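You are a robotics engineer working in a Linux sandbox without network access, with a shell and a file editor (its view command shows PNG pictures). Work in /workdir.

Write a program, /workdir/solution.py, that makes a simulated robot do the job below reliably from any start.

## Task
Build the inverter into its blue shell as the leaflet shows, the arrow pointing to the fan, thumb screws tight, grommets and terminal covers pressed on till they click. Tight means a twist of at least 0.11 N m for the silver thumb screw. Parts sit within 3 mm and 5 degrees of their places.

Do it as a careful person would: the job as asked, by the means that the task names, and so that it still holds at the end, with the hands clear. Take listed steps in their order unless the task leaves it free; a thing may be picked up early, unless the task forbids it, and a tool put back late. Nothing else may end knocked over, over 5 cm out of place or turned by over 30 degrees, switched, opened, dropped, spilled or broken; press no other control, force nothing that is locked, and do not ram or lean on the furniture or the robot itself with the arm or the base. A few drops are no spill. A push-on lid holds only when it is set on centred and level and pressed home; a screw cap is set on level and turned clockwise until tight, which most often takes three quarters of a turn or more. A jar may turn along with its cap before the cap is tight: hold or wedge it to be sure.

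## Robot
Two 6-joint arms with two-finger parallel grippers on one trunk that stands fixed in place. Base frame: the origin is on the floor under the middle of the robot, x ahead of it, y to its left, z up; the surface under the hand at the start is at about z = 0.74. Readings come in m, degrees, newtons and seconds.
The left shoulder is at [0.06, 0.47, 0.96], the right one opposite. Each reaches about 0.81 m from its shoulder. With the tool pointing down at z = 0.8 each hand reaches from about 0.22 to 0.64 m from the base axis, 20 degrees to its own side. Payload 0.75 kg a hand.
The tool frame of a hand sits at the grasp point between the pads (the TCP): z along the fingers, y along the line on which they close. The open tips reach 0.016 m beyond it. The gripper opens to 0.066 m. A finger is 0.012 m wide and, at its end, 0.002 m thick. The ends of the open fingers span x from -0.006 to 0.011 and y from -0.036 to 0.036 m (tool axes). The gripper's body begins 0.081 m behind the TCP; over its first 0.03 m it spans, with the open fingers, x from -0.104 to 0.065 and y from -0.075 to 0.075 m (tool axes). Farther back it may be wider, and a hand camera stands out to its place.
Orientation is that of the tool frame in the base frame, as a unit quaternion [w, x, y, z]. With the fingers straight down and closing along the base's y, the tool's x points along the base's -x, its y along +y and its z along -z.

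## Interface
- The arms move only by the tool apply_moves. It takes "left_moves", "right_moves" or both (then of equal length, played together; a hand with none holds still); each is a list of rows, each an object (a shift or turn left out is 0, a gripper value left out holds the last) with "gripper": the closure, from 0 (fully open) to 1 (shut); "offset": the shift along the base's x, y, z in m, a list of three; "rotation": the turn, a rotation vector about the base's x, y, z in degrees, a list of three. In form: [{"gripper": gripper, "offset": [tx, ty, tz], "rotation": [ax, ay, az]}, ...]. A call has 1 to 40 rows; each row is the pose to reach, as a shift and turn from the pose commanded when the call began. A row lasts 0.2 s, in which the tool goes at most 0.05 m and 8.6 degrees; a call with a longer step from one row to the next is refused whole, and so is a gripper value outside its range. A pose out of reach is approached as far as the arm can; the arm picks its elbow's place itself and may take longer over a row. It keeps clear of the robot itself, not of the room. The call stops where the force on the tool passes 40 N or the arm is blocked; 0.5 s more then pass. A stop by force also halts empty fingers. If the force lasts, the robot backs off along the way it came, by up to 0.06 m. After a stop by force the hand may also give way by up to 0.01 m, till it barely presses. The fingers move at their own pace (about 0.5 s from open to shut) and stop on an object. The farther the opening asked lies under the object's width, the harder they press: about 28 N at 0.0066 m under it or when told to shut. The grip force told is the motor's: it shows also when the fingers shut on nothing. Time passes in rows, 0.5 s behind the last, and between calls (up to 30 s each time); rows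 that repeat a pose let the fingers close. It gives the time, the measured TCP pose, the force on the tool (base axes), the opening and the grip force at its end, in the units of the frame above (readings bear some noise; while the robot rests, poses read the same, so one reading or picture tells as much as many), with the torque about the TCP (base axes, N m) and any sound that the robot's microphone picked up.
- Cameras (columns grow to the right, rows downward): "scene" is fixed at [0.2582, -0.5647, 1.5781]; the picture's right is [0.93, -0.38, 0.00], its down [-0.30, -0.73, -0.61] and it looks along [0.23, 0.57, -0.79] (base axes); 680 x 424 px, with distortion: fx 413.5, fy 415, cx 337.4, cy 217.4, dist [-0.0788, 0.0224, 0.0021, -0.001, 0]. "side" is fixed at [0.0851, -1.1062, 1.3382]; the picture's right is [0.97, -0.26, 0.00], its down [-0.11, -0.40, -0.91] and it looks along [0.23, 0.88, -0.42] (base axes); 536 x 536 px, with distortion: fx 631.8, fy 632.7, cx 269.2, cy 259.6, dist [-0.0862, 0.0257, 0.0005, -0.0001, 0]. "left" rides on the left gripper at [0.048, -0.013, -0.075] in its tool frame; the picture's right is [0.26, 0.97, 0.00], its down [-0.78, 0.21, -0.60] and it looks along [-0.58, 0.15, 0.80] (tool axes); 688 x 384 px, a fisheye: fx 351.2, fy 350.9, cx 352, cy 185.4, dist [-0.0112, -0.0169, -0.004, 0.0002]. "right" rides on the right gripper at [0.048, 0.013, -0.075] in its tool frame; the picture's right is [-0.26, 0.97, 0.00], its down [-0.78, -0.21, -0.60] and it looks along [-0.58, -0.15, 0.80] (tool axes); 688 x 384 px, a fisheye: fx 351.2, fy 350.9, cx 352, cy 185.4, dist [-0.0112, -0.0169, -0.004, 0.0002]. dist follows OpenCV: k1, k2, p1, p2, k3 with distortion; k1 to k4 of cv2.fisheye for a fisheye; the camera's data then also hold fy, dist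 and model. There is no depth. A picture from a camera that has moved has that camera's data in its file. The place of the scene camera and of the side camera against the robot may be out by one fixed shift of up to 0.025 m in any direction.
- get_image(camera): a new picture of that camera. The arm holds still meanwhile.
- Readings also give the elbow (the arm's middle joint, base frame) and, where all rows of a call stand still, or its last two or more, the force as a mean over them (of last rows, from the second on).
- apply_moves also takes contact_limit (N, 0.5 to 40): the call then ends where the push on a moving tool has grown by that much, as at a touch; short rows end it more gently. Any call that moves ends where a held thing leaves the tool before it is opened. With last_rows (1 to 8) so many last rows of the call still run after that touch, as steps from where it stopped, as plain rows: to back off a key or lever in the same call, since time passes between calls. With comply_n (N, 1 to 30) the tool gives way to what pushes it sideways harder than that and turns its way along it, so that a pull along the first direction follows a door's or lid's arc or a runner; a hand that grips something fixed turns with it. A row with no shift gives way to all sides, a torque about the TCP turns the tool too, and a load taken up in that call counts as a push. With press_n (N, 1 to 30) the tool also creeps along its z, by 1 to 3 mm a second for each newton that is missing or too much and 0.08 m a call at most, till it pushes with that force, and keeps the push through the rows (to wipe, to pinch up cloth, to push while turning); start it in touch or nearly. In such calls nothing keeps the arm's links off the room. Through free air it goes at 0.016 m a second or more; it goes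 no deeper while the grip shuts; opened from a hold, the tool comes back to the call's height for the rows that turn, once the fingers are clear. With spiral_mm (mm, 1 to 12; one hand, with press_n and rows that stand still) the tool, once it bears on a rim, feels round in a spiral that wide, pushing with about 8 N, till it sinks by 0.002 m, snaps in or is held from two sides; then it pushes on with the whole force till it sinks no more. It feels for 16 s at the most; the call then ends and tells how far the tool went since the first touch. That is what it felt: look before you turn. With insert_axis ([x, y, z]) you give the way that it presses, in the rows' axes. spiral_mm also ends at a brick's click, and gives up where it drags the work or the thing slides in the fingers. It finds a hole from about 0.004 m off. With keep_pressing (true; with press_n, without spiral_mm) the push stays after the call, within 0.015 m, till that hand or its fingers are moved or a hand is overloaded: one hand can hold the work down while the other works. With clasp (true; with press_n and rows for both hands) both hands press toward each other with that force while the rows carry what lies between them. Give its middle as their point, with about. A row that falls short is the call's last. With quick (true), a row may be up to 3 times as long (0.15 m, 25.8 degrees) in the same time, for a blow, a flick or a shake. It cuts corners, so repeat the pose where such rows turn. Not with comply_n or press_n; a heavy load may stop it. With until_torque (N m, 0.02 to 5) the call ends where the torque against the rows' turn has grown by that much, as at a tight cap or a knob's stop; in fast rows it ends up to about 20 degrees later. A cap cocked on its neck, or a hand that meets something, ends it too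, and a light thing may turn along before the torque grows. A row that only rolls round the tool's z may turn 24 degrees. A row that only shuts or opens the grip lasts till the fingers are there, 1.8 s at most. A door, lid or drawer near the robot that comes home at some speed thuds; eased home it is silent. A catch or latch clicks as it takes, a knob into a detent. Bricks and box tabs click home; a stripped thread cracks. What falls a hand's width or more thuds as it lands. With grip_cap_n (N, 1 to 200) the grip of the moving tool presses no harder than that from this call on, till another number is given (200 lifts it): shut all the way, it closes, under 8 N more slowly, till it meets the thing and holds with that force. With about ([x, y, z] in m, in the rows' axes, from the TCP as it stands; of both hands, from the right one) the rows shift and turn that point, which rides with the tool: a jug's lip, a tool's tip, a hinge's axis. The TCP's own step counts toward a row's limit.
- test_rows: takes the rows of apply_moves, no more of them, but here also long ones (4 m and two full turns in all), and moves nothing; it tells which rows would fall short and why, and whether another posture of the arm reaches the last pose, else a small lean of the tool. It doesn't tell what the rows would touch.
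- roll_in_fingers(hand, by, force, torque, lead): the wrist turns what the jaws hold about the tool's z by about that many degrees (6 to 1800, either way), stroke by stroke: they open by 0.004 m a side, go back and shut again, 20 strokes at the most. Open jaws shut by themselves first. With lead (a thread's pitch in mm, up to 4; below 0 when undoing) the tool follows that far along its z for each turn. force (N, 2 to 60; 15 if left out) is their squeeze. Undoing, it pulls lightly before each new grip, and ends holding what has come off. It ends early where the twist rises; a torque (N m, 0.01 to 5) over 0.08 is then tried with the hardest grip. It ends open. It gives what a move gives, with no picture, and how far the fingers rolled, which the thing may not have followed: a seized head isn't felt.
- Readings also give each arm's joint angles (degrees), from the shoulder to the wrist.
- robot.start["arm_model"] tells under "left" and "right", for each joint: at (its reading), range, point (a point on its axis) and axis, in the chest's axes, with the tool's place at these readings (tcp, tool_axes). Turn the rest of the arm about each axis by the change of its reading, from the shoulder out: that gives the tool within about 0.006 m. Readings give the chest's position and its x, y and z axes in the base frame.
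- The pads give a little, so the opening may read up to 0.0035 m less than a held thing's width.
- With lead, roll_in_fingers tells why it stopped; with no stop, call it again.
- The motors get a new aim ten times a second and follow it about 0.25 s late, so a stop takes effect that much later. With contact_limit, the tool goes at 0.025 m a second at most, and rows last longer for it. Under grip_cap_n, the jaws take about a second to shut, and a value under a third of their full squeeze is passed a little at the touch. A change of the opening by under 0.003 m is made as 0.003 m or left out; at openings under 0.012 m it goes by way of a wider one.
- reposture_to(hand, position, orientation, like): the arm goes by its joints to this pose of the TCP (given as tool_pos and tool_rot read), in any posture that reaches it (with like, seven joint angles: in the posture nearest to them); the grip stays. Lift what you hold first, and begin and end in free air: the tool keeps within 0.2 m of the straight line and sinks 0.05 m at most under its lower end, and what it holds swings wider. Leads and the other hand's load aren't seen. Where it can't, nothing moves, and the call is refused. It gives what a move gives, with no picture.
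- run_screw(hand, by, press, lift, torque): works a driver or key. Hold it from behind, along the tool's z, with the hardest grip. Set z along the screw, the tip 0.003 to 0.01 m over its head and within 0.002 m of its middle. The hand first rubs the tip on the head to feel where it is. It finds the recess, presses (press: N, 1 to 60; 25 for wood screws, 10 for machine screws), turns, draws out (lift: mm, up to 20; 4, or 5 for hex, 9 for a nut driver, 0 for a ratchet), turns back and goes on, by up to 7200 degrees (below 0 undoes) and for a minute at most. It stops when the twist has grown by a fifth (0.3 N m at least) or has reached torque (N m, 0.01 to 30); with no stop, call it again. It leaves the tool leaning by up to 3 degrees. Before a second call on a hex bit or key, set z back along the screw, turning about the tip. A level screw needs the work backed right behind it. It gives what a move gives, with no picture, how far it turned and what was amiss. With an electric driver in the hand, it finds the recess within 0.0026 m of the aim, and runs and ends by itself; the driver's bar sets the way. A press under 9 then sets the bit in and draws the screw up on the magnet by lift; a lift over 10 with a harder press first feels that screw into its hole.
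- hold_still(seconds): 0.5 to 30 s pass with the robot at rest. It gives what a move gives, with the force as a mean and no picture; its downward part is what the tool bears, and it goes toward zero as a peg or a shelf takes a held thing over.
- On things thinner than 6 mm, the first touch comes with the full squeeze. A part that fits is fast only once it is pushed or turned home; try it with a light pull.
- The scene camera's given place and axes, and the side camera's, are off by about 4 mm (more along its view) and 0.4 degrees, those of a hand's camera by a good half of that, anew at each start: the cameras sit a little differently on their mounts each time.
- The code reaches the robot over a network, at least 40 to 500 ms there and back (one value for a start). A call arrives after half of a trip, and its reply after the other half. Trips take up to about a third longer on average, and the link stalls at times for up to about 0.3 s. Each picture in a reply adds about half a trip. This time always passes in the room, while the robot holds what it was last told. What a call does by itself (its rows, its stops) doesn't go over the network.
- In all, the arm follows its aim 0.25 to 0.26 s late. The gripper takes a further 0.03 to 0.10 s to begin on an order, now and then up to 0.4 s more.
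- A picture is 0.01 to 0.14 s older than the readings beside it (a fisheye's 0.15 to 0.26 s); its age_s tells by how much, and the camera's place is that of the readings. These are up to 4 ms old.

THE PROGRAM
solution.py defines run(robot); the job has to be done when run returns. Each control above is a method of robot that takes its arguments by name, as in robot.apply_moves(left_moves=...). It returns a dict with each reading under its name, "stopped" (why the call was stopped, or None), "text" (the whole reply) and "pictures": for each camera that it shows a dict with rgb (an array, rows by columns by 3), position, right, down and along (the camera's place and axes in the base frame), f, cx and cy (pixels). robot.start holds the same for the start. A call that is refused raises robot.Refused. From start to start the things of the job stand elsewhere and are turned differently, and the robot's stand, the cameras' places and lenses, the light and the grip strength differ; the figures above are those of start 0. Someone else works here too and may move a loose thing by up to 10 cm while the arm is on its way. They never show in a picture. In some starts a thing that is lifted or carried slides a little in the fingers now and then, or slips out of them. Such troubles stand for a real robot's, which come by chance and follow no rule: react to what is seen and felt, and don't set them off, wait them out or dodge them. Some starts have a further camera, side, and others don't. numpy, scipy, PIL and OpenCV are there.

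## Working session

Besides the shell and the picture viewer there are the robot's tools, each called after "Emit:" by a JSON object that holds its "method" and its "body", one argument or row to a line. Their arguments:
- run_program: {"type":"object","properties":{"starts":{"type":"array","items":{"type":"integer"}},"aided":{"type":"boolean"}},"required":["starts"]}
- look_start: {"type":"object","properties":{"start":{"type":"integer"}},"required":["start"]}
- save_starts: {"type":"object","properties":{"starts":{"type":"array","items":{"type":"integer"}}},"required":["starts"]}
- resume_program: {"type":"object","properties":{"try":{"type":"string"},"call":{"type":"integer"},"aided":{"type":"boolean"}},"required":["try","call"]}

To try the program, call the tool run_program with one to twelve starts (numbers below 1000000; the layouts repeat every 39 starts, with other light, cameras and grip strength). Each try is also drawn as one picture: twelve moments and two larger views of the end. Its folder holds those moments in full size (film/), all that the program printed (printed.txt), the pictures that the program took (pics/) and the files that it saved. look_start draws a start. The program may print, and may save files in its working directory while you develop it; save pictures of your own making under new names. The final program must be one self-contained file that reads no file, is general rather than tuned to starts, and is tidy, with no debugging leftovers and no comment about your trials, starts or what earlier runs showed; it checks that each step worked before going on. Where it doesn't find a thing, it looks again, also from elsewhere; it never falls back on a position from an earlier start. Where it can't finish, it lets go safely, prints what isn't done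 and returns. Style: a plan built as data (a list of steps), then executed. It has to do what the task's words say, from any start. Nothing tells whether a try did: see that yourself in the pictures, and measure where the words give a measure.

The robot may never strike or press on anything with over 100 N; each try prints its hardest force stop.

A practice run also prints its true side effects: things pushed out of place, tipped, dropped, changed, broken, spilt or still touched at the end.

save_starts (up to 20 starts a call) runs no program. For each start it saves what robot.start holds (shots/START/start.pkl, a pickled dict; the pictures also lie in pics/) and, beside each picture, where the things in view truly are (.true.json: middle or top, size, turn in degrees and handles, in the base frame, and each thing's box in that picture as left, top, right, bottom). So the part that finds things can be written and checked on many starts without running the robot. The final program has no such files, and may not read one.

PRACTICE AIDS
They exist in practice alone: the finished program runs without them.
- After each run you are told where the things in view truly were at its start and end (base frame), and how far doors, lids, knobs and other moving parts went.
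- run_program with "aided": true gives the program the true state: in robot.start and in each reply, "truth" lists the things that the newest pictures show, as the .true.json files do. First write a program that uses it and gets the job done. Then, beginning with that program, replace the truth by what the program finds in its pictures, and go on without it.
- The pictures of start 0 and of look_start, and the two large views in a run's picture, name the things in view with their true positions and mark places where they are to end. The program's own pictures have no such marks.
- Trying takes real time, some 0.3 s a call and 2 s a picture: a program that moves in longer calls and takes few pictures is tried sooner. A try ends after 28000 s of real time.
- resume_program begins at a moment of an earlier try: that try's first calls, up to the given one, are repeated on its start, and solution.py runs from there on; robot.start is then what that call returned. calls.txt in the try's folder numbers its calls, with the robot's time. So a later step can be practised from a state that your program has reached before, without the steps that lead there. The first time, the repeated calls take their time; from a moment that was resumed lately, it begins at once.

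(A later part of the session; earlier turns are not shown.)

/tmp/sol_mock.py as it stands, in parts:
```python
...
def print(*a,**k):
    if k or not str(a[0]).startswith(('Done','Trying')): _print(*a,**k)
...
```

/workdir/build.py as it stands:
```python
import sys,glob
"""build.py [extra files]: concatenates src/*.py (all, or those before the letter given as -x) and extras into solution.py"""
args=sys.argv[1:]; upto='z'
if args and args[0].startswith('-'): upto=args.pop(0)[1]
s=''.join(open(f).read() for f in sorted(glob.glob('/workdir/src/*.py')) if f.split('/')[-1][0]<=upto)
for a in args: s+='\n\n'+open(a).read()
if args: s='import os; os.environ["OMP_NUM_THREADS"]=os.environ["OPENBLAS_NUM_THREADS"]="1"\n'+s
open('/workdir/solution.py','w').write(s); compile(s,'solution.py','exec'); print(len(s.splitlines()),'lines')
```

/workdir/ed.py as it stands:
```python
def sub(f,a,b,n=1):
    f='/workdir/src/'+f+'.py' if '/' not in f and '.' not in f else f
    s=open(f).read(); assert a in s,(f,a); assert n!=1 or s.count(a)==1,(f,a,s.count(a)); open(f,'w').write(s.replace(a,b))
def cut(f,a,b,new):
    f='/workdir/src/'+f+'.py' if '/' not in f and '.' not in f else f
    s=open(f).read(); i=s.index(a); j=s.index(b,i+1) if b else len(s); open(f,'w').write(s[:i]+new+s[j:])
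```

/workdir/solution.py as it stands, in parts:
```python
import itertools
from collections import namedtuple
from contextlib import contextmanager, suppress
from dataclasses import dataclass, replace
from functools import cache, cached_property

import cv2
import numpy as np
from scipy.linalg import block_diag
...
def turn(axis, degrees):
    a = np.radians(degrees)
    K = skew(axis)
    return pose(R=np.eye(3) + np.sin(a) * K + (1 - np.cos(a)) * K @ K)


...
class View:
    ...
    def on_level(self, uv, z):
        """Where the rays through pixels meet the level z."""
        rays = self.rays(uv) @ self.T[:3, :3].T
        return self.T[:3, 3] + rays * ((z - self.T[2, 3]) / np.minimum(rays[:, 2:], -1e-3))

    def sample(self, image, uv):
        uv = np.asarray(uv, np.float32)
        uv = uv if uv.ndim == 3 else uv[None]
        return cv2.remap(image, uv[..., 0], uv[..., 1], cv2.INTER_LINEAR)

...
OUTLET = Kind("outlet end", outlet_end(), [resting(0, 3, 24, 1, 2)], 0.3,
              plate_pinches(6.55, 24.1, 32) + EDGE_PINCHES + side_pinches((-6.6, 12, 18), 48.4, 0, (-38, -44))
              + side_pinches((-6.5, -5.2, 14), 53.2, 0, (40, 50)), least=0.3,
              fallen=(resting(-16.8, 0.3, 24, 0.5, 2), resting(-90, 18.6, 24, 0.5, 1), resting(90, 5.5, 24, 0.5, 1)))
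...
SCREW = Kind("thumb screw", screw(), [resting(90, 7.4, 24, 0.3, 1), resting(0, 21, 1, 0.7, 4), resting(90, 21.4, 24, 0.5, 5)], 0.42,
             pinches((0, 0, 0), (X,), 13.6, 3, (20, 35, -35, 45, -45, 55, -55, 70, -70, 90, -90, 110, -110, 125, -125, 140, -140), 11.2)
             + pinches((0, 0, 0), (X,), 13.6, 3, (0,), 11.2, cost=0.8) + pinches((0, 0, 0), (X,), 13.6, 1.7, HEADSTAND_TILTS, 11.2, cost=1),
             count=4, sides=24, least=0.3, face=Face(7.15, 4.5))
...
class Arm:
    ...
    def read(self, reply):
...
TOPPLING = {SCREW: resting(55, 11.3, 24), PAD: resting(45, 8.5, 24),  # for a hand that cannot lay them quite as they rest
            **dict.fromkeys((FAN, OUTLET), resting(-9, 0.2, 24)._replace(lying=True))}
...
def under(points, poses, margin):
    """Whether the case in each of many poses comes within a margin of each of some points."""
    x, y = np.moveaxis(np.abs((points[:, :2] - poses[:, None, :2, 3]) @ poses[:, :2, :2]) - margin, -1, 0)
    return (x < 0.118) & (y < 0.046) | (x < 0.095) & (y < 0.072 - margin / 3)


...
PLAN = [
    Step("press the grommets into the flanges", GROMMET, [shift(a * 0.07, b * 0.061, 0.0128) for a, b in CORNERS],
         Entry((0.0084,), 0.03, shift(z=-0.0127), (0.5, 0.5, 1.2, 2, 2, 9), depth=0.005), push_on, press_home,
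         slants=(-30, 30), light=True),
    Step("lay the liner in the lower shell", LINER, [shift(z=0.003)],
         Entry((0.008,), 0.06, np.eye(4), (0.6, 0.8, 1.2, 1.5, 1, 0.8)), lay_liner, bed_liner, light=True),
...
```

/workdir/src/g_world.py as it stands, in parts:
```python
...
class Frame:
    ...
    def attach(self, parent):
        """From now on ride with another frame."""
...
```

```bash
cd /workdir && grep -n -B1 -A6 -E "def on_level|def attach" src/*.py; grep -n "POINTING_DOWN" src/*.py exp/hook.py *.py | grep -v solution.py; grep -nE "on_level|\.attach" exp/hook.py mock.py dry.py; grep -n "Threads" src/*.py exp/hook.py; env | grep -i thread; ls -d runs/*5000*; awk 'length>160' solution.py; sed -n 1,25p exp/hook.py | cut -c1-200
```

```text
src/c_view.py-51-
src/c_view.py:52:    def on_level(self, uv, z):
src/c_view.py-53-        """Where the rays through pixels meet the level z."""
src/c_view.py-54-        rays = self.rays(uv) @ self.T[:3, :3].T
src/c_view.py-55-        return self.T[:3, 3] + rays * ((z - self.T[2, 3]) / np.minimum(rays[:, 2:], -1e-3))
src/c_view.py-56-
src/c_view.py-57-    def sample(self, image, uv):
src/c_view.py-58-        uv = np.asarray(uv, np.float32)
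--
src/g_world.py-56-
src/g_world.py:57:    def attach(self, parent):
src/g_world.py-58-        """From now on ride with another frame."""
src/g_world.py-59-        A = np.eye(len(self.belief.P))
src/g_world.py-60-        A[self.slot] = self.slope(parent)
src/g_world.py-61-        self.belief.P = A @ self.belief.P @ A.T
src/g_world.py-62-        self.T = inv(parent.pose) @ self.pose if parent else self.pose
src/g_world.py-63-        self.parent = parent
src/f_arm.py:8:POINTING_DOWN = turn(Y, 180)
runs/054_start5000
        fees = 2 + rest.lying * (1 + 6 * (at_once and kind is not SCREW)) + 3 * (kind is OUTLET) + 8 * (rest is TOPPLING.get(kind)) + 4 * under(points, poses, 0.025).sum(axis=1)
import pickle,time as _time,traceback,glob,sys
np.set_printoptions(linewidth=200,precision=1,suppress=True)
SIX=np.array([1e3,1e3,1e3,57.3,57.3,57.3])
NOTE=['']; COUNT=[0]; LOG=open('log.txt','w'); CALLS={'n':0,'t':0,'truth':[]}; KEEP=True; CELL=[None]
def say(*a): print(*a,file=LOG); LOG.flush()
def note(*a): NOTE[0]=' '.join(str(x) for x in a); say(f'== t={CALLS["t"]:.0f} c={CALLS["n"]} cpu={_time.process_time():.0f}',NOTE[0])
def short(t): return {'lower shell':'low','upper shell':'up','circuit board':'board','thermal pad':'pad','fan end':'fan','outlet end':'out','grommet':'gro','thumb screw':'scr','red cover':'red','black
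def true_near(t):
    key=t.name.split()[-1] if t.kind in(BOARD,PAD,SCREW,RED_COVER,BLACK_COVER) else t.name.split()[0]
    c=[x for x in CALLS['truth'] if key in x['name']]
    if not c: return ''
    x=min(c,key=lambda x:norm(np.array(x['centre'])-t.middle)); return f"true{(np.array(x['centre'])*1e3).round()} y{x['yaw']} t{x['tilt']}"
def true_off(t):
    key=t.name.split()[-1] if t.kind in(BOARD,PAD,SCREW,RED_COVER,BLACK_COVER) else t.name.split()[0]
    c=[x for x in CALLS['truth'] if key in x['name']]; L=[x for x in CALLS['truth'] if 'lower' in x['name']]
    if not c or not L or t.seat is None: return true_near(t)
    x=min(c,key=lambda x:norm(np.array(x['centre'])-t.middle)); L=L[0]
    d=apply(turn(Z,-L['yaw']),np.subtract(x['centre'],L['centre']))+LOWER.shape.middle-apply(t.seat,t.shape.middle)
    return f"TRUEOFF{d*1e3} y{(x['yaw']-L['yaw']+45)%90-45:.0f} t{x['tilt']}"
def where(t): return f'{short(t)}{(t.middle*1e3).round()} y{heading(t.pose[:3,0]):.0f} t{angle_between(t.pose[:3,2],Z):.0f}' if not t.lost else short(t)+' lost'
class Spy:
    def __init__(s,robot): s.r=robot; s.start=robot.start; s.Refused=robot.Refused
    def __getattr__(s,name):
        def call(**k):
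            try: r=getattr(s.r,name)(**k)
```

```bash
cd /workdir && ls runs/054_start5000 | head -8; python - <<'E'
from ed import sub,cut
cut('c_view','    def on_level(self, uv, z):','    def sample(self','')
import re
s=open('src/g_world.py').read()
a=s.index('    def attach(self, parent):'); b=s.index('        self.parent = parent\n',a)+len('        self.parent = parent\n')
print(repr(s[a-60:a]),repr(s[b:b+60]))
s=s[:a]+s[b:].lstrip('\n') if s[b:].startswith('\n    def') or s[b:].startswith('\n    @') else s[:a].rstrip('\n')+'\n'+s[b:]
open('src/g_world.py','w').write(s)
sub('f_arm','POINTING_DOWN = turn(Y, 180)\n','')
sub('a_geom','import itertools\n','''"""Build the inverter into its shell.

The job is the list PLAN near the end of this file, and `run` carries it out step by step. Before that come, in this order:
the parts' shapes, finding and measuring them in pictures, the arms, planning of grasps and ways, and the skills of the hands.
"""
import itertools
import os
''')
sub('a_geom','''from functools import cache, cached_property
''','''from functools import cache, cached_property

os.environ["OMP_NUM_THREADS"] = os.environ["OPENBLAS_NUM_THREADS"] = "1"  # the matrices are too small to gain by threads
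''')
import glob
for f in glob.glob('src/*.py'):
    s=open(f).read()
    old="        fees = 2 + rest.lying * (1 + 6 * (at_once and kind is not SCREW)) + 3 * (kind is OUTLET) + 8 * (rest is TOPPLING.get(kind)) + 4 * under(points, poses, 0.025).sum(axis=1)\n"
    if old in s:
        open(f,'w').write(s.replace(old,"        fees = (2 + rest.lying * (1 + 6 * (at_once and kind is not SCREW)) + 3 * (kind is OUTLET) + 8 * (rest is TOPPLING.get(kind))\n                + 4 * under(points, poses, 0.025).sum(axis=1))\n")); print('fixed',f)
E
diff -r old/src_061 src; python build.py && head -30 solution.py && timeout 300 python mock.py 12 0 | tail -5
```

```text
calls.txt
film
film.png
pics
printed.txt
solution.py
'arent, self.T = parent, T\n        self.loosen(spread, 0.0)\n\n' '\n\nclass Joints(Frame):\n    """The tool\'s pose by the joints\''
fixed src/l_ways.py
diff -r old/src_061/a_geom.py src/a_geom.py
0a1,5
> """Build the inverter into its shell.
> 
> The job is the list PLAN near the end of this file, and `run` carries it out step by step. Before that come, in this order:
> the parts' shapes, finding and measuring them in pictures, the arms, planning of grasps and ways, and the skills of the hands.
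> """
1a7
> import os
5a12,13
> 
> os.environ["OMP_NUM_THREADS"] = os.environ["OPENBLAS_NUM_THREADS"] = "1"  # the matrices are too small to gain by threads
diff -r old/src_061/c_view.py src/c_view.py
52,56d51
<     def on_level(self, uv, z):
<         """Where the rays through pixels meet the level z."""
<         rays = self.rays(uv) @ self.T[:3, :3].T
<         return self.T[:3, 3] + rays * ((z - self.T[2, 3]) / np.minimum(rays[:, 2:], -1e-3))
< 
diff -r old/src_061/f_arm.py src/f_arm.py
8d7
< POINTING_DOWN = turn(Y, 180)
diff -r old/src_061/g_world.py src/g_world.py
57,64d56
<     def attach(self, parent):
<         """From now on ride with another frame."""
<         A = np.eye(len(self.belief.P))
<         A[self.slot] = self.slope(parent)
<         self.belief.P = A @ self.belief.P @ A.T
<         self.T = inv(parent.pose) @ self.pose if parent else self.pose
<         self.parent = parent
< 
diff -r old/src_061/l_ways.py src/l_ways.py
149c149,150
<         fees = 2 + rest.lying * (1 + 6 * (at_once and kind is not SCREW)) + 3 * (kind is OUTLET) + 8 * (rest is TOPPLING.get(kind)) + 4 * under(points, poses, 0.025).sum(axis=1)
---
>         fees = (2 + rest.lying * (1 + 6 * (at_once and kind is not SCREW)) + 3 * (kind is OUTLET) + 8 * (rest is TOPPLING.get(kind))
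>                 + 4 * under(points, poses, 0.025).sum(axis=1))
3291 lines
"""Build the inverter into its shell.

The job is the list PLAN near the end of this file, and `run` carries it out step by step. Before that come, in this order:
the parts' shapes, finding and measuring them in pictures, the arms, planning of grasps and ways, and the skills of the hands.
"""
import itertools
import os
from collections import namedtuple
from contextlib import contextmanager, suppress
from dataclasses import dataclass, replace
from functools import cache, cached_property

os.environ["OMP_NUM_THREADS"] = os.environ["OPENBLAS_NUM_THREADS"] = "1"  # the matrices are too small to gain by threads

import cv2
import numpy as np
from scipy.linalg import block_diag
from scipy.ndimage import gaussian_filter
from scipy.sparse import coo_matrix
from scipy.sparse.csgraph import dijkstra
from scipy.spatial import ConvexHull
from scipy.spatial.transform import Rotation

MM = 0.001
TABLE = 0.74
X, Y, Z = np.eye(3)


class Trouble(Exception):
    """Something went otherwise than planned."""
Done: put the upper shell on
Done: screw the thumb screws tight
Done: press the red cover on
Done: press the black cover on
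mock 12: robot 1863 s, real 84 s
```

```bash
cd /workdir && cat runs/054_start5000/printed.txt | cut -c1-160; du -sh runs/054_start5000; ls runs/054_start5000/pics | wc -l; ls -d runs/* | sed 's/.*_start//' | sort -n | uniq | tail -30 | tr '\n' ' '; cp solution.py old/final_061.py; md5sum solution.py
```

```text
Trying again to press the grommets into the flanges: the lower shell does not go in.
Trying again to press the grommets into the flanges: the left hand was kept back by the robot's own limits.
Trying again to press the grommets into the flanges: the lower shell does not go in.
Trying again to press the grommets into the flanges: the grommet is not where it was.
Trying again to press the grommets into the flanges: there is no way to bring the grommet.
Trying again to press the grommets into the flanges: there is no way to bring the grommet.
Trying again to press the grommets into the flanges: the left hand was stopped in row 8 (left hand): the held thing left the tool; the commanded pose is now the
Trying again to press the grommets into the flanges: there is no way to bring the grommet.
Trying again to press the grommets into the flanges: the grommet is nowhere to be seen.
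Trying again to press the grommets into the flanges: something is in the way of the lower shell.
Trying again to press the grommets into the flanges: the lower shell is not where it was.
Trying again to press the grommets into the flanges: the fingers did not shut on the lower shell as they should.
Trying again to press the grommets into the flanges: the lower shell is not where it was.
Trying again to press the grommets into the flanges: something is in the way of the lower shell.
Trying again to press the grommets into the flanges: something is in the way of the lower shell.
Trying again to press the grommets into the flanges: the lower shell is not where it was.
Giving up: the lower shell is not where it was.
Not done: press the grommets into the flanges
Not done: lay the liner in the lower shell
Not done: set the circuit board on the liner
Not done: lay the thermal pad on the heat sink
Not done: slide the fan end in at the arrow's head
Not done: slide the outlet end in
Not done: put the upper shell on
Not done: screw the thumb screws tight
Not done: press the red cover on
Not done: press the black cover on
138M	runs/054_start5000
658
251 254 257 259 263 271 273 275 276 279 281 282 284 285 286 288 290 294 297 299 300 301 304 307 309 328 330 331 334 5000 5ba3b49c8f2a381e8611c467f93b60f6  solution.py
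```

Emit:
{"method": "run_program", "body": {
  "starts": [6000,6001,6002,6003,6004,6005,6006,6007,6008,6009,6010,6011],
  "aided": false
}}

```text
start 6000: the program ran to its end; ended at 2743 s after 1387 calls; force stops 0; side effects: none; picture: runs/061_start6000/film.png
truly, at the start (base frame, m): blue lower shell middle [0.458, 0.066, 0.769], turned 176.0 degrees; pale green insulating liner middle [0.425, 0.345, 0.758], turned -90.0 degrees; tested circuit board middle [0.274, 0.311, 0.764], turned -163.0 degrees; pink thermal pad middle [0.499, 0.343, 0.752], turned -89.0 degrees; blue finned upper shell middle [0.307, -0.214, 0.761], turned 61.0 degrees; black fan end middle [0.47, -0.149, 0.771], turned 180.0 degrees; black outlet end middle [0.47, -0.22, 0.77], turned 0.0 degrees; black rubber grommet middle [0.411, 0.456, 0.749], turned 172.0 degrees; silver thumb screw middle [0.306, 0.057, 0.747], turned 114.0 degrees; black rubber grommet middle [0.41, -0.063, 0.749], turned 55.0 degrees; silver thumb screw middle [0.34, 0.176, 0.747], turned -6.0 degrees; black rubber grommet middle [0.304, 0.112, 0.749], turned 97.0 degrees; silver thumb screw middle [0.463, -0.045, 0.747], turned 110.0 degrees; black rubber grommet middle [0.572, 0.252, 0.749], turned -99.0 degrees; silver thumb screw middle [0.485, -0.355, 0.747], turned -111.0 degrees; black terminal cover middle [0.635, -0.314, 0.749], turned 13.0 degrees
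truly, at the end (base frame, m): blue lower shell middle [0.44, 0.077, 0.769], turned 102.0 degrees; pale green insulating liner middle [0.44, 0.077, 0.745], turned 102.0 degrees; tested circuit board middle [0.44, 0.076, 0.771], turned -168.0 degrees; pink thermal pad middle [0.415, 0.049, 0.797], turned -78.0 degrees; blue finned upper shell middle [0.439, 0.077, 0.791], turned 103.0 degrees; black fan end middle [0.465, -0.037, 0.771], turned 12.0 degrees; black outlet end middle [0.417, 0.18, 0.77], turned -168.0 degrees; black rubber grommet middle [0.484, 0.158, 0.75], turned 95.0 degrees; silver thumb screw middle [0.455, 0.184, 0.803], turned -50.0 degrees; black rubber grommet middle [0.515, 0.022, 0.75], turned 143.0 degrees; silver thumb screw middle [0.382, 0.167, 0.803], turned 120.0 degrees; black rubber grommet middle [0.365, 0.132, 0.75], turned 24.0 degrees; silver thumb screw middle [0.498, -0.014, 0.803], turned 10.0 degrees; black rubber grommet middle [0.395, -0.005, 0.75], turned -3.0 degrees; silver thumb screw middle [0.425, -0.03, 0.803], turned -1.0 degrees; black terminal cover middle [0.441, -0.056, 0.786], turned -167.0 degrees
Trying again to press the grommets into the flanges: the liner has been moved.
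Done: press the grommets into the flanges
Done: lay the liner in the lower shell
Done: set the circuit board on the liner
Done: lay the thermal pad on the heat sink
Done: slide the fan end in at the arrow's head
Done: slide the outlet end in
Trying again to put the upper shell on: the upper shell does not sit right.
Done: put the upper shell on
Done: screw the thumb screws tight
Done: press the red cover on
Done: press the black cover on

start 6001: the program ran to its end; ended at 3309 s after 1681 calls; force stops 0; side effects: none; picture: runs/061_start6001/film.png
truly, at the start (base frame, m): blue lower shell middle [0.519, 0.043, 0.769], turned -93.0 degrees; pale green insulating liner middle [0.525, 0.295, 0.758], turned -90.0 degrees; tested circuit board middle [0.42, 0.407, 0.764], turned -174.0 degrees; pink thermal pad middle [0.591, 0.293, 0.745], turned -86.0 degrees; blue finned upper shell middle [0.383, -0.321, 0.761], turned -95.0 degrees; black fan end middle [0.57, -0.199, 0.771], turned 180.0 degrees; black outlet end middle [0.57, -0.27, 0.77], turned 0.0 degrees; black rubber grommet middle [0.401, -0.068, 0.749], turned -173.0 degrees; silver thumb screw middle [0.38, 0.267, 0.747], turned -65.0 degrees; black rubber grommet middle [0.363, 0.195, 0.749], turned 113.0 degrees; silver thumb screw middle [0.403, 0.106, 0.747], turned 4.0 degrees; black rubber grommet middle [0.409, 0.206, 0.749], turned -14.0 degrees; silver thumb screw middle [0.544, -0.389, 0.747], turned -74.0 degrees; black rubber grommet middle [0.634, -0.137, 0.749], turned 98.0 degrees; silver thumb screw middle [0.453, -0.16, 0.747], turned 94.0 degrees; black terminal cover middle [0.777, -0.331, 0.749], turned 78.0 degrees
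truly, at the end (base frame, m): blue lower shell middle [0.459, -0.024, 0.769], turned 88.0 degrees; pale green insulating liner middle [0.458, -0.024, 0.745], turned -92.0 degrees; tested circuit board middle [0.458, -0.024, 0.771], turned 178.0 degrees; pink thermal pad middle [0.428, -0.045, 0.797], turned -93.0 degrees; blue finned upper shell middle [0.458, -0.024, 0.791], turned -92.0 degrees; black fan end middle [0.455, -0.141, 0.771], turned -2.0 degrees; black outlet end middle [0.462, 0.081, 0.77], turned 178.0 degrees; black rubber grommet middle [0.395, -0.092, 0.75], turned -103.0 degrees; silver thumb screw middle [0.499, 0.075, 0.803], turned 32.0 degrees; black rubber grommet middle [0.522, 0.044, 0.75], turned 73.0 degrees; silver thumb screw middle [0.493, -0.126, 0.803], turned -105.0 degrees; black rubber grommet middle [0.517, -0.096, 0.75], turned -107.0 degrees; silver thumb screw middle [0.424, 0.078, 0.803], turned -164.0 degrees; black rubber grommet middle [0.4, 0.048, 0.75], turned 160.0 degrees; silver thumb screw middle [0.418, -0.124, 0.803], turned -81.0 degrees; black terminal cover middle [0.428, -0.153, 0.786], turned -2.0 degrees
Trying again to press the grommets into the flanges: a place is out of the left arm's reach.
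Trying again to press the grommets into the flanges: the left hand was stopped in row 5 (left hand): the held thing left the tool; the commanded pose is now the measured one.
Done: press the grommets into the flanges
Trying again to lay the liner in the lower shell: the liner has left the fingers.
Trying again to lay the liner in the lower shell: the liner has left the fingers.
Done: lay the liner in the lower shell
Done: set the circuit board on the liner
Done: lay the thermal pad on the heat sink
Done: slide the fan end in at the arrow's head
Trying again to slide the outlet end in: the outlet end does not go in.
Done: slide the outlet end in
Done: put the upper shell on
Done: screw the thumb screws tight
Done: press the red cover on
Done: press the black cover on

start 6002: the program ran to its end; ended at 3252 s after 1774 calls; force stops 0; side effects: none; picture: runs/061_start6002/film.png
truly, at the start (base frame, m): blue lower shell middle [0.46, 0.02, 0.769], turned -90.0 degrees; pale green insulating liner middle [0.475, 0.295, 0.758], turned -90.0 degrees; tested circuit board middle [0.321, 0.357, 0.764], turned -8.0 degrees; pink thermal pad middle [0.545, 0.294, 0.751], turned -86.0 degrees; blue finned upper shell middle [0.375, -0.33, 0.761], turned -104.0 degrees; black fan end middle [0.52, -0.199, 0.771], turned 180.0 degrees; black outlet end middle [0.52, -0.27, 0.77], turned 0.0 degrees; black rubber grommet middle [0.292, -0.144, 0.749], turned -36.0 degrees; silver thumb screw middle [0.588, 0.04, 0.747], turned -92.0 degrees; black rubber grommet middle [0.586, -0.106, 0.749], turned 99.0 degrees; silver thumb screw middle [0.354, 0.089, 0.747], turned 115.0 degrees; black rubber grommet middle [0.356, -0.008, 0.749], turned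 98.0 degrees; silver thumb screw middle [0.356, -0.164, 0.747], turned 179.0 degrees; black rubber grommet middle [0.441, 0.173, 0.749], turned 62.0 degrees; silver thumb screw middle [0.575, -0.02, 0.747], turned 163.0 degrees; black terminal cover middle [0.265, -0.191, 0.749], turned 122.0 degrees
truly, at the end (base frame, m): blue lower shell middle [0.49, 0.042, 0.769], turned 1.0 degrees; pale green insulating liner middle [0.491, 0.043, 0.745], turned 0.0 degrees; tested circuit board middle [0.491, 0.042, 0.771], turned 91.0 degrees; pink thermal pad middle [0.469, 0.073, 0.797], turned 180.0 degrees; blue finned upper shell middle [0.49, 0.042, 0.791], turned -179.0 degrees; black fan end middle [0.374, 0.041, 0.771], turned -89.0 degrees; black outlet end middle [0.596, 0.043, 0.77], turned 91.0 degrees; black rubber grommet middle [0.56, 0.104, 0.751], turned -45.0 degrees; silver thumb screw middle [0.39, 0.004, 0.803], turned 74.0 degrees; silver thumb screw middle [0.592, 0.006, 0.803], turned 20.0 degrees; black rubber grommet middle [0.561, -0.018, 0.75], turned 78.0 degrees; silver thumb screw middle [0.591, 0.081, 0.803], turned -42.0 degrees; black rubber grommet middle [0.421, -0.02, 0.749], turned -119.0 degrees; silver thumb screw middle [0.389, 0.079, 0.803], turned -97.0 degrees; black terminal cover middle [0.361, 0.068, 0.786], turned 91.0 degrees; red terminal cover middle [0.361, 0.014, 0.786], turned -88.0 degrees
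Trying again to press the grommets into the flanges: a place is out of the left arm's reach.
Trying again to press the grommets into the flanges: the grommet does not go in.
Done: press the grommets into the flanges
Done: lay the liner in the lower shell
Done: set the circuit board on the liner
Done: lay the thermal pad on the heat sink
Trying again to slide the fan end in at the arrow's head: the thumb screw lies otherwise than it seemed.
Trying again to slide the fan end in at the arrow's head: the fingers did not shut on the fan end as they should.
Done: slide the fan end in at the arrow's head
Done: slide the outlet end in
Done: put the upper shell on
Done: screw the thumb screws tight
Done: press the red cover on
Done: press the black cover on

start 6003: the program ran to its end; ended at 2543 s after 1360 calls; force stops 0; side effects: none; picture: runs/061_start6003/film.png
truly, at the start (base frame, m): blue lower shell middle [0.46, 0.12, 0.769], turned -90.0 degrees; pale green insulating liner middle [0.475, 0.395, 0.758], turned -90.0 degrees; tested circuit board middle [0.321, 0.434, 0.764], turned 164.0 degrees; pink thermal pad middle [0.543, 0.395, 0.751], turned -86.0 degrees; blue finned upper shell middle [0.398, -0.219, 0.761], turned 87.0 degrees; black fan end middle [0.52, -0.099, 0.771], turned 180.0 degrees; black outlet end middle [0.52, -0.17, 0.77], turned 0.0 degrees; black rubber grommet middle [0.492, 0.277, 0.749], turned 134.0 degrees; silver thumb screw middle [0.378, -0.039, 0.747], turned 85.0 degrees; black rubber grommet middle [0.359, 0.089, 0.749], turned 42.0 degrees; silver thumb screw middle [0.32, -0.061, 0.747], turned -98.0 degrees; black rubber grommet middle [0.611, 0.115, 0.749], turned 38.0 degrees; silver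 thumb screw middle [0.564, 0.052, 0.747], turned 164.0 degrees; black rubber grommet middle [0.412, 0.297, 0.749], turned -57.0 degrees; silver thumb screw middle [0.362, 0.267, 0.747], turned -110.0 degrees; black terminal cover middle [0.68, -0.222, 0.749], turned 148.0 degrees
truly, at the end (base frame, m): blue lower shell middle [0.399, 0.036, 0.769], turned 86.0 degrees; pale green insulating liner middle [0.399, 0.035, 0.745], turned 87.0 degrees; tested circuit board middle [0.399, 0.036, 0.771], turned 177.0 degrees; pink thermal pad middle [0.368, 0.016, 0.797], turned 86.0 degrees; blue finned upper shell middle [0.399, 0.036, 0.791], turned 87.0 degrees; black fan end middle [0.392, -0.082, 0.771], turned -4.0 degrees; black outlet end middle [0.405, 0.141, 0.77], turned 176.0 degrees; black rubber grommet middle [0.456, -0.038, 0.75], turned 39.0 degrees; silver thumb screw middle [0.443, 0.134, 0.803], turned 163.0 degrees; black rubber grommet middle [0.464, 0.102, 0.75], turned -50.0 degrees; silver thumb screw middle [0.43, -0.067, 0.803], turned 122.0 degrees; black rubber grommet middle [0.342, 0.109, 0.75], turned -80.0 degrees; silver thumb screw middle [0.355, -0.063, 0.803], turned -52.0 degrees; black rubber grommet middle [0.334, -0.03, 0.751], turned -149.0 degrees; silver thumb screw middle [0.368, 0.139, 0.803], turned -150.0 degrees; black terminal cover middle [0.364, -0.093, 0.785], turned -4.0 degrees
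Trying again to press the grommets into the flanges: the grommet is not where it was.
Done: press the grommets into the flanges
Done: lay the liner in the lower shell
Done: set the circuit board on the liner
Done: lay the thermal pad on the heat sink
Done: slide the fan end in at the arrow's head
Done: slide the outlet end in
Done: put the upper shell on
Done: screw the thumb screws tight
Done: press the red cover on
Done: press the black cover on

start 6004: the program ran to its end; ended at 3768 s after 1863 calls; force stops 0; side effects: none; picture: runs/061_start6004/film.png
truly, at the start (base frame, m): blue lower shell middle [0.543, 0.157, 0.769], turned 74.0 degrees; pale green insulating liner middle [0.525, 0.445, 0.758], turned -90.0 degrees; tested circuit board middle [0.412, 0.499, 0.764], turned -1.0 degrees; pink thermal pad middle [0.637, 0.444, 0.743], turned -88.0 degrees; blue finned upper shell middle [0.368, -0.205, 0.761], turned 106.0 degrees; black fan end middle [0.57, -0.048, 0.771], turned -180.0 degrees; black outlet end middle [0.57, -0.12, 0.77], turned 0.0 degrees; black rubber grommet middle [0.628, 0.321, 0.749], turned 78.0 degrees; silver thumb screw middle [0.349, -0.009, 0.747], turned -57.0 degrees; black rubber grommet middle [0.421, 0.325, 0.749], turned -76.0 degrees; silver thumb screw middle [0.401, 0.362, 0.747], turned 25.0 degrees; black rubber grommet middle [0.556, 0.329, 0.749], turned 129.0 degrees; silver thumb screw middle [0.478, -0.179, 0.747], turned -35.0 degrees; black rubber grommet middle [0.47, 0.328, 0.749], turned -159.0 degrees; silver thumb screw middle [0.339, 0.246, 0.747], turned 68.0 degrees; black terminal cover middle [0.562, -0.242, 0.749], turned 117.0 degrees
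truly, at the end (base frame, m): blue lower shell middle [0.449, 0.001, 0.769], turned 72.0 degrees; pale green insulating liner middle [0.45, 0.002, 0.745], turned -108.0 degrees; tested circuit board middle [0.449, 0.002, 0.771], turned 162.0 degrees; pink thermal pad middle [0.414, -0.009, 0.797], turned -108.0 degrees; blue finned upper shell middle [0.448, 0.001, 0.791], turned 72.0 degrees; black fan end middle [0.412, -0.11, 0.771], turned -18.0 degrees; black outlet end middle [0.482, 0.102, 0.77], turned 162.0 degrees; black rubber grommet middle [0.485, -0.084, 0.75], turned -61.0 degrees; silver thumb screw middle [0.453, -0.106, 0.803], turned -5.0 degrees; black rubber grommet middle [0.413, 0.087, 0.75], turned -5.0 degrees; silver thumb screw middle [0.445, 0.109, 0.803], turned 55.0 degrees; black rubber grommet middle [0.369, -0.046, 0.75], turned -156.0 degrees; silver thumb screw middle [0.382, -0.083, 0.803], turned -51.0 degrees; black rubber grommet middle [0.529, 0.049, 0.75], turned -89.0 degrees; silver thumb screw middle [0.36, 0.379, 0.747], turned -176.0 degrees; black terminal cover middle [0.562, -0.242, 0.749], turned 117.0 degrees
Done: press the grommets into the flanges
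Done: lay the liner in the lower shell
Done: set the circuit board on the liner
Done: lay the thermal pad on the heat sink
Trying again to slide the fan end in at the arrow's head: the fingers did not shut on the fan end as they should.
Done: slide the fan end in at the arrow's head
Done: slide the outlet end in
Done: put the upper shell on
Trying again to screw the thumb screws tight: the thumb screw does not go in.
Trying again to screw the thumb screws tight: there is no way to bring the thumb screw.
Trying again to screw the thumb screws tight: there is no way to bring the thumb screw.
Trying again to screw the thumb screws tight: there is no way to bring the thumb screw.
Trying again to screw the thumb screws tight: there is no way to bring the thumb screw.
Trying again to screw the thumb screws tight: there is no way to bring the thumb screw.
Trying again to screw the thumb screws tight: there is no way to bring the thumb screw.
Trying again to screw the thumb screws tight: there is no way to bring the thumb screw.
Trying again to screw the thumb screws tight: there is no way to bring the thumb screw.
Trying again to screw the thumb screws tight: there is no way to bring the thumb screw.
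Trying again to screw the thumb screws tight: there is no way to bring the thumb screw.
Trying again to screw the thumb screws tight: there is no way to bring the thumb screw.
Trying again to screw the thumb screws tight: there is no way to bring the thumb screw.
Trying again to screw the thumb screws tight: there is no way to bring the thumb screw.
Trying again to screw the thumb screws tight: there is no way to bring the thumb screw.
Trying again to screw the thumb screws tight: there is no way to bring the thumb screw.
Giving up: there is no way to bring the thumb screw.
Not done: screw the thumb screws tight
Not done: press the red cover on
Not done: press the black cover on

start 6005: the program ran to its end; ended at 3238 s after 1626 calls; force stops 1, the hardest at 40 N; side effects: none; picture: runs/061_start6005/film.png
truly, at the start (base frame, m): blue lower shell middle [0.469, 0.002, 0.769], turned -89.0 degrees; pale green insulating liner middle [0.475, 0.295, 0.758], turned -90.0 degrees; tested circuit board middle [0.361, 0.369, 0.764], turned -11.0 degrees; pink thermal pad middle [0.541, 0.297, 0.745], turned -95.0 degrees; blue finned upper shell middle [0.372, -0.315, 0.761], turned 91.0 degrees; black fan end middle [0.52, -0.198, 0.771], turned -180.0 degrees; black outlet end middle [0.52, -0.27, 0.77], turned 0.0 degrees; black rubber grommet middle [0.574, 0.105, 0.749], turned 168.0 degrees; silver thumb screw middle [0.369, -0.159, 0.747], turned 98.0 degrees; black rubber grommet middle [0.277, -0.102, 0.749], turned 10.0 degrees; silver thumb screw middle [0.617, 0.146, 0.747], turned -99.0 degrees; black rubber grommet middle [0.358, -0.021, 0.749], turned 133.0 degrees; silver thumb screw middle [0.609, -0.127, 0.747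], turned -73.0 degrees; black rubber grommet middle [0.331, -0.161, 0.749], turned -18.0 degrees; silver thumb screw middle [0.332, 0.196, 0.747], turned 60.0 degrees; black terminal cover middle [0.282, -0.214, 0.749], turned 71.0 degrees
truly, at the end (base frame, m): blue lower shell middle [0.405, 0.016, 0.769], turned 84.0 degrees; pale green insulating liner middle [0.405, 0.016, 0.745], turned 84.0 degrees; tested circuit board middle [0.405, 0.016, 0.771], turned 174.0 degrees; pink thermal pad middle [0.373, -0.003, 0.797], turned 84.0 degrees; blue finned upper shell middle [0.404, 0.017, 0.791], turned 84.0 degrees; black fan end middle [0.392, -0.1, 0.771], turned -6.0 degrees; black outlet end middle [0.416, 0.121, 0.77], turned 174.0 degrees; black rubber grommet middle [0.337, -0.047, 0.751], turned 161.0 degrees; silver thumb screw middle [0.378, 0.121, 0.803], turned -11.0 degrees; black rubber grommet middle [0.352, 0.093, 0.75], turned -144.0 degrees; silver thumb screw middle [0.431, -0.088, 0.803], turned 105.0 degrees; black rubber grommet middle [0.473, 0.079, 0.75], turned 21.0 degrees; silver thumb screw middle [0.453, 0.113, 0.803], turned 9.0 degrees; black rubber grommet middle [0.458, -0.06, 0.75], turned 96.0 degrees; silver thumb screw middle [0.357, -0.08, 0.803], turned -52.0 degrees; black terminal cover middle [0.364, -0.11, 0.786], turned 174.0 degrees
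Trying again to press the grommets into the flanges: the grommet does not go in.
Done: press the grommets into the flanges
Done: lay the liner in the lower shell
Done: set the circuit board on the liner
Done: lay the thermal pad on the heat sink
Done: slide the fan end in at the arrow's head
Done: slide the outlet end in
Done: put the upper shell on
Done: screw the thumb screws tight
Done: press the red cover on
Done: press the black cover on

start 6006: the program ran to its end; ended at 2453 s after 1275 calls; force stops 0; side effects: none; picture: runs/061_start6006/film.png
truly, at the start (base frame, m): blue lower shell middle [0.477, 0.053, 0.769], turned -45.0 degrees; pale green insulating liner middle [0.475, 0.295, 0.758], turned -90.0 degrees; tested circuit board middle [0.352, 0.29, 0.764], turned 5.0 degrees; pink thermal pad middle [0.56, 0.295, 0.758], turned -90.0 degrees; blue finned upper shell middle [0.344, -0.252, 0.761], turned -90.0 degrees; black fan end middle [0.52, -0.199, 0.771], turned 180.0 degrees; black outlet end middle [0.52, -0.27, 0.77], turned 0.0 degrees; black rubber grommet middle [0.395, 0.423, 0.749], turned 57.0 degrees; silver thumb screw middle [0.439, -0.211, 0.747], turned -124.0 degrees; black rubber grommet middle [0.27, -0.141, 0.749], turned 172.0 degrees; silver thumb screw middle [0.264, -0.187, 0.747], turned -174.0 degrees; black rubber grommet middle [0.273, 0.22, 0.749], turned 153.0 degrees; silver thumb screw middle [0.673, -0.188, 0.747], turned 66.0 degrees; black rubber grommet middle [0.309, 0.071, 0.754], turned 85.0 degrees; silver thumb screw middle [0.598, -0.126, 0.747], turned 60.0 degrees; black terminal cover middle [0.645, -0.267, 0.749], turned -41.0 degrees
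truly, at the end (base frame, m): blue lower shell middle [0.401, 0.009, 0.769], turned 90.0 degrees; pale green insulating liner middle [0.401, 0.01, 0.745], turned 91.0 degrees; tested circuit board middle [0.4, 0.009, 0.771], turned -180.0 degrees; pink thermal pad middle [0.371, -0.014, 0.797], turned -89.0 degrees; blue finned upper shell middle [0.401, 0.009, 0.791], turned 90.0 degrees; black fan end middle [0.401, -0.108, 0.771], turned 0.0 degrees; black outlet end middle [0.4, 0.115, 0.77], turned -180.0 degrees; silver thumb screw middle [0.437, 0.111, 0.803], turned -146.0 degrees; black rubber grommet middle [0.461, 0.08, 0.75], turned 170.0 degrees; silver thumb screw middle [0.362, 0.11, 0.803], turned -180.0 degrees; black rubber grommet middle [0.34, -0.061, 0.75], turned -117.0 degrees; silver thumb screw middle [0.439, -0.091, 0.803], turned -74.0 degrees; black rubber grommet middle [0.339, 0.079, 0.75], turned -156.0 degrees; silver thumb screw middle [0.364, -0.092, 0.803], turned -112.0 degrees; black terminal cover middle [0.374, -0.121, 0.786], turned 179.0 degrees; red terminal cover middle [0.428, -0.12, 0.786], turned 177.0 degrees
Done: press the grommets into the flanges
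Done: lay the liner in the lower shell
Done: set the circuit board on the liner
Done: lay the thermal pad on the heat sink
Done: slide the fan end in at the arrow's head
Done: slide the outlet end in
Done: put the upper shell on
Done: screw the thumb screws tight
Done: press the red cover on
Done: press the black cover on

start 6007: the program ran to its end; ended at 2723 s after 1322 calls; force stops 0; side effects: none; picture: runs/061_start6007/film.png
truly, at the start (base frame, m): blue lower shell middle [0.457, 0.06, 0.769], turned -118.0 degrees; pale green insulating liner middle [0.425, 0.345, 0.758], turned -90.0 degrees; tested circuit board middle [0.269, 0.406, 0.764], turned 167.0 degrees; pink thermal pad middle [0.496, 0.344, 0.752], turned -93.0 degrees; blue finned upper shell middle [0.351, -0.376, 0.761], turned -24.0 degrees; black fan end middle [0.47, -0.148, 0.771], turned -180.0 degrees; black outlet end middle [0.47, -0.22, 0.77], turned 0.0 degrees; black rubber grommet middle [0.588, 0.224, 0.749], turned 79.0 degrees; silver thumb screw middle [0.274, 0.265, 0.747], turned 48.0 degrees; black rubber grommet middle [0.31, -0.007, 0.749], turned -132.0 degrees; silver thumb screw middle [0.294, -0.258, 0.747], turned 25.0 degrees; black rubber grommet middle [0.292, -0.186, 0.749], turned -103.0 degrees; silver thumb screw middle [0.31, -0.118, 0.747], turned 16.0 degrees; black rubber grommet middle [0.301, 0.037, 0.749], turned 69.0 degrees; silver thumb screw middle [0.318, 0.244, 0.747], turned -14.0 degrees; black terminal cover middle [0.359, -0.129, 0.749], turned 55.0 degrees
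truly, at the end (base frame, m): blue lower shell middle [0.365, 0.042, 0.769], turned 99.0 degrees; pale green insulating liner middle [0.366, 0.041, 0.745], turned -81.0 degrees; tested circuit board middle [0.365, 0.042, 0.771], turned -171.0 degrees; pink thermal pad middle [0.338, 0.015, 0.797], turned -80.0 degrees; blue finned upper shell middle [0.364, 0.043, 0.791], turned -81.0 degrees; black fan end middle [0.383, -0.074, 0.771], turned 9.0 degrees; black outlet end middle [0.348, 0.146, 0.77], turned -171.0 degrees; black rubber grommet middle [0.293, 0.101, 0.75], turned -11.0 degrees; silver thumb screw middle [0.418, -0.052, 0.803], turned 132.0 degrees; black rubber grommet middle [0.413, 0.121, 0.75], turned 144.0 degrees; silver thumb screw middle [0.385, 0.148, 0.803], turned 165.0 degrees; black rubber grommet middle [0.316, -0.037, 0.75], turned -15.0 degrees; silver thumb screw middle [0.344, -0.064, 0.803], turned -102.0 degrees; black rubber grommet middle [0.436, -0.017, 0.75], turned -9.0 degrees; silver thumb screw middle [0.311, 0.136, 0.803], turned -143.0 degrees; black terminal cover middle [0.359, -0.091, 0.785], turned -171.0 degrees
Done: press the grommets into the flanges
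Done: lay the liner in the lower shell
Done: set the circuit board on the liner
Done: lay the thermal pad on the heat sink
Done: slide the fan end in at the arrow's head
Done: slide the outlet end in
Done: put the upper shell on
Done: screw the thumb screws tight
Done: press the red cover on
Done: press the black cover on

start 6008: the program ran to its end; ended at 3046 s after 1454 calls; force stops 0; side effects: none; picture: runs/061_start6008/film.png
truly, at the start (base frame, m): blue lower shell middle [0.554, 0.019, 0.769], turned 97.0 degrees; pale green insulating liner middle [0.475, 0.295, 0.758], turned -90.0 degrees; tested circuit board middle [0.331, 0.354, 0.764], turned 179.0 degrees; pink thermal pad middle [0.557, 0.292, 0.758], turned -86.0 degrees; blue finned upper shell middle [0.367, -0.339, 0.761], turned -88.0 degrees; black fan end middle [0.52, -0.199, 0.771], turned 180.0 degrees; black outlet end middle [0.52, -0.27, 0.77], turned 0.0 degrees; black rubber grommet middle [0.439, 0.076, 0.749], turned 33.0 degrees; silver thumb screw middle [0.386, 0.107, 0.747], turned 177.0 degrees; black rubber grommet middle [0.514, 0.185, 0.749], turned -157.0 degrees; silver thumb screw middle [0.405, -0.182, 0.747], turned -24.0 degrees; black rubber grommet middle [0.422, -0.094, 0.749], turned 115.0 degrees; silver thumb screw middle [0.281, 0.147, 0.747], turned -42.0 degrees; black rubber grommet middle [0.36, 0.198, 0.749], turned 175.0 degrees; silver thumb screw middle [0.417, -0.041, 0.747], turned -16.0 degrees; black terminal cover middle [0.704, -0.252, 0.749], turned -102.0 degrees
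truly, at the end (base frame, m): blue lower shell middle [0.396, 0.039, 0.769], turned 89.0 degrees; pale green insulating liner middle [0.397, 0.039, 0.745], turned -91.0 degrees; tested circuit board middle [0.396, 0.038, 0.771], turned 179.0 degrees; pink thermal pad middle [0.366, 0.017, 0.797], turned -91.0 degrees; blue finned upper shell middle [0.397, 0.038, 0.791], turned -90.0 degrees; black fan end middle [0.395, -0.078, 0.771], turned -1.0 degrees; black outlet end middle [0.397, 0.144, 0.77], turned 179.0 degrees; black rubber grommet middle [0.334, -0.031, 0.75], turned 124.0 degrees; silver thumb screw middle [0.435, 0.139, 0.803], turned 18.0 degrees; black rubber grommet middle [0.458, 0.108, 0.75], turned -72.0 degrees; silver thumb screw middle [0.357, -0.062, 0.803], turned -111.0 degrees; black rubber grommet middle [0.456, -0.032, 0.75], turned 11.0 degrees; silver thumb screw middle [0.432, -0.063, 0.803], turned 82.0 degrees; black rubber grommet middle [0.336, 0.109, 0.751], turned 63.0 degrees; silver thumb screw middle [0.36, 0.14, 0.803], turned -122.0 degrees; black terminal cover middle [0.368, -0.091, 0.786], turned 176.0 degrees
Done: press the grommets into the flanges
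Done: lay the liner in the lower shell
Done: set the circuit board on the liner
Done: lay the thermal pad on the heat sink
Done: slide the fan end in at the arrow's head
Done: slide the outlet end in
Trying again to put the upper shell on: the upper shell does not sit right.
Done: put the upper shell on
Done: screw the thumb screws tight
Done: press the red cover on
Done: press the black cover on

start 6009: the program ran to its end; ended at 2506 s after 1347 calls; force stops 0; side effects: none; picture: runs/061_start6009/film.png
truly, at the start (base frame, m): blue lower shell middle [0.501, 0.026, 0.769], turned 30.0 degrees; pale green insulating liner middle [0.475, 0.295, 0.758], turned -90.0 degrees; tested circuit board middle [0.325, 0.265, 0.764], turned -176.0 degrees; pink thermal pad middle [0.559, 0.298, 0.758], turned -78.0 degrees; blue finned upper shell middle [0.356, -0.426, 0.761], turned 63.0 degrees; black fan end middle [0.52, -0.199, 0.771], turned 180.0 degrees; black outlet end middle [0.52, -0.27, 0.77], turned 0.0 degrees; black rubber grommet middle [0.323, -0.156, 0.749], turned -159.0 degrees; silver thumb screw middle [0.588, 0.191, 0.747], turned -175.0 degrees; black rubber grommet middle [0.6, 0.237, 0.749], turned -117.0 degrees; silver thumb screw middle [0.328, -0.22, 0.747], turned 125.0 degrees; black rubber grommet middle [0.397, -0.202, 0.749], turned -3.0 degrees; silver thumb screw middle [0.604, -0.15, 0.747], turned 39.0 degrees; black rubber grommet middle [0.516, 0.181, 0.749], turned -179.0 degrees; silver thumb screw middle [0.364, -0.127, 0.747], turned 143.0 degrees; black terminal cover middle [0.67, -0.285, 0.749], turned 90.0 degrees
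truly, at the end (base frame, m): blue lower shell middle [0.514, 0.028, 0.769], turned 5.0 degrees; pale green insulating liner middle [0.513, 0.028, 0.745], turned 5.0 degrees; tested circuit board middle [0.513, 0.027, 0.771], turned 95.0 degrees; pink thermal pad middle [0.488, 0.055, 0.797], turned 5.0 degrees; blue finned upper shell middle [0.513, 0.028, 0.791], turned 5.0 degrees; black fan end middle [0.396, 0.017, 0.771], turned -85.0 degrees; black outlet end middle [0.619, 0.037, 0.77], turned 95.0 degrees; black rubber grommet middle [0.449, -0.039, 0.751], turned -165.0 degrees; silver thumb screw middle [0.611, 0.074, 0.803], turned 63.0 degrees; black rubber grommet middle [0.578, 0.095, 0.75], turned -40.0 degrees; silver thumb screw middle [0.617, -0.001, 0.803], turned 19.0 degrees; black rubber grommet middle [0.589, -0.027, 0.75], turned 180.0 degrees; silver thumb screw middle [0.41, 0.057, 0.803], turned -88.0 degrees; black rubber grommet middle [0.439, 0.083, 0.75], turned -171.0 degrees; silver thumb screw middle [0.416, -0.018, 0.803], turned -71.0 degrees; black terminal cover middle [0.381, 0.043, 0.785], turned -86.0 degrees
Done: press the grommets into the flanges
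Done: lay the liner in the lower shell
Done: set the circuit board on the liner
Done: lay the thermal pad on the heat sink
Done: slide the fan end in at the arrow's head
Done: slide the outlet end in
Done: put the upper shell on
Done: screw the thumb screws tight
Done: press the red cover on
Done: press the black cover on

start 6010: the program ran to its end; ended at 2974 s after 1527 calls; force stops 0; side effects: none; picture: runs/061_start6010/film.png
truly, at the start (base frame, m): blue lower shell middle [0.51, 0.12, 0.769], turned -90.0 degrees; pale green insulating liner middle [0.525, 0.395, 0.758], turned -90.0 degrees; tested circuit board middle [0.426, 0.392, 0.764], turned -1.0 degrees; pink thermal pad middle [0.61, 0.395, 0.758], turned -90.0 degrees; blue finned upper shell middle [0.482, -0.355, 0.761], turned 5.0 degrees; black fan end middle [0.57, -0.099, 0.771], turned 180.0 degrees; black outlet end middle [0.57, -0.17, 0.77], turned 0.0 degrees; black rubber grommet middle [0.628, 0.119, 0.749], turned 99.0 degrees; silver thumb screw middle [0.605, -0.032, 0.747], turned 167.0 degrees; black rubber grommet middle [0.433, -0.04, 0.749], turned 23.0 degrees; silver thumb screw middle [0.39, -0.029, 0.747], turned 164.0 degrees; black rubber grommet middle [0.343, 0.307, 0.749], turned -74.0 degrees; silver thumb screw middle [0.538, -0.032, 0.747], turned 67.0 degrees; black rubber grommet middle [0.315, 0.23, 0.749], turned 157.0 degrees; silver thumb screw middle [0.63, 0.267, 0.747], turned -169.0 degrees; black terminal cover middle [0.44, -0.082, 0.749], turned -19.0 degrees
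truly, at the end (base frame, m): blue lower shell middle [0.447, 0.19, 0.769], turned 89.0 degrees; pale green insulating liner middle [0.448, 0.189, 0.745], turned -92.0 degrees; tested circuit board middle [0.447, 0.19, 0.771], turned 179.0 degrees; pink thermal pad middle [0.417, 0.169, 0.797], turned -92.0 degrees; blue finned upper shell middle [0.447, 0.19, 0.791], turned -92.0 degrees; black fan end middle [0.444, 0.073, 0.771], turned -1.0 degrees; black outlet end middle [0.45, 0.296, 0.77], turned 179.0 degrees; black rubber grommet middle [0.388, 0.261, 0.75], turned -170.0 degrees; silver thumb screw middle [0.483, 0.088, 0.803], turned 162.0 degrees; black rubber grommet middle [0.385, 0.121, 0.75], turned 12.0 degrees; silver thumb screw middle [0.412, 0.292, 0.803], turned 46.0 degrees; black rubber grommet middle [0.507, 0.119, 0.75], turned -167.0 degrees; silver thumb screw middle [0.408, 0.09, 0.803], turned -16.0 degrees; black rubber grommet middle [0.51, 0.259, 0.75], turned -105.0 degrees; silver thumb screw middle [0.487, 0.29, 0.803], turned 62.0 degrees; black terminal cover middle [0.417, 0.061, 0.786], turned -4.0 degrees
Trying again to press the grommets into the flanges: the grommet is not where it was.
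Done: press the grommets into the flanges
Trying again to lay the liner in the lower shell: the liner has left the fingers.
Done: lay the liner in the lower shell
Done: set the circuit board on the liner
Done: lay the thermal pad on the heat sink
Done: slide the fan end in at the arrow's head
Done: slide the outlet end in
Done: put the upper shell on
Trying again to screw the thumb screws tight: the right hand was stopped in row 5 (right hand): the held thing left the tool; the commanded pose is now the measured one.
Done: screw the thumb screws tight
Done: press the red cover on
Done: press the black cover on

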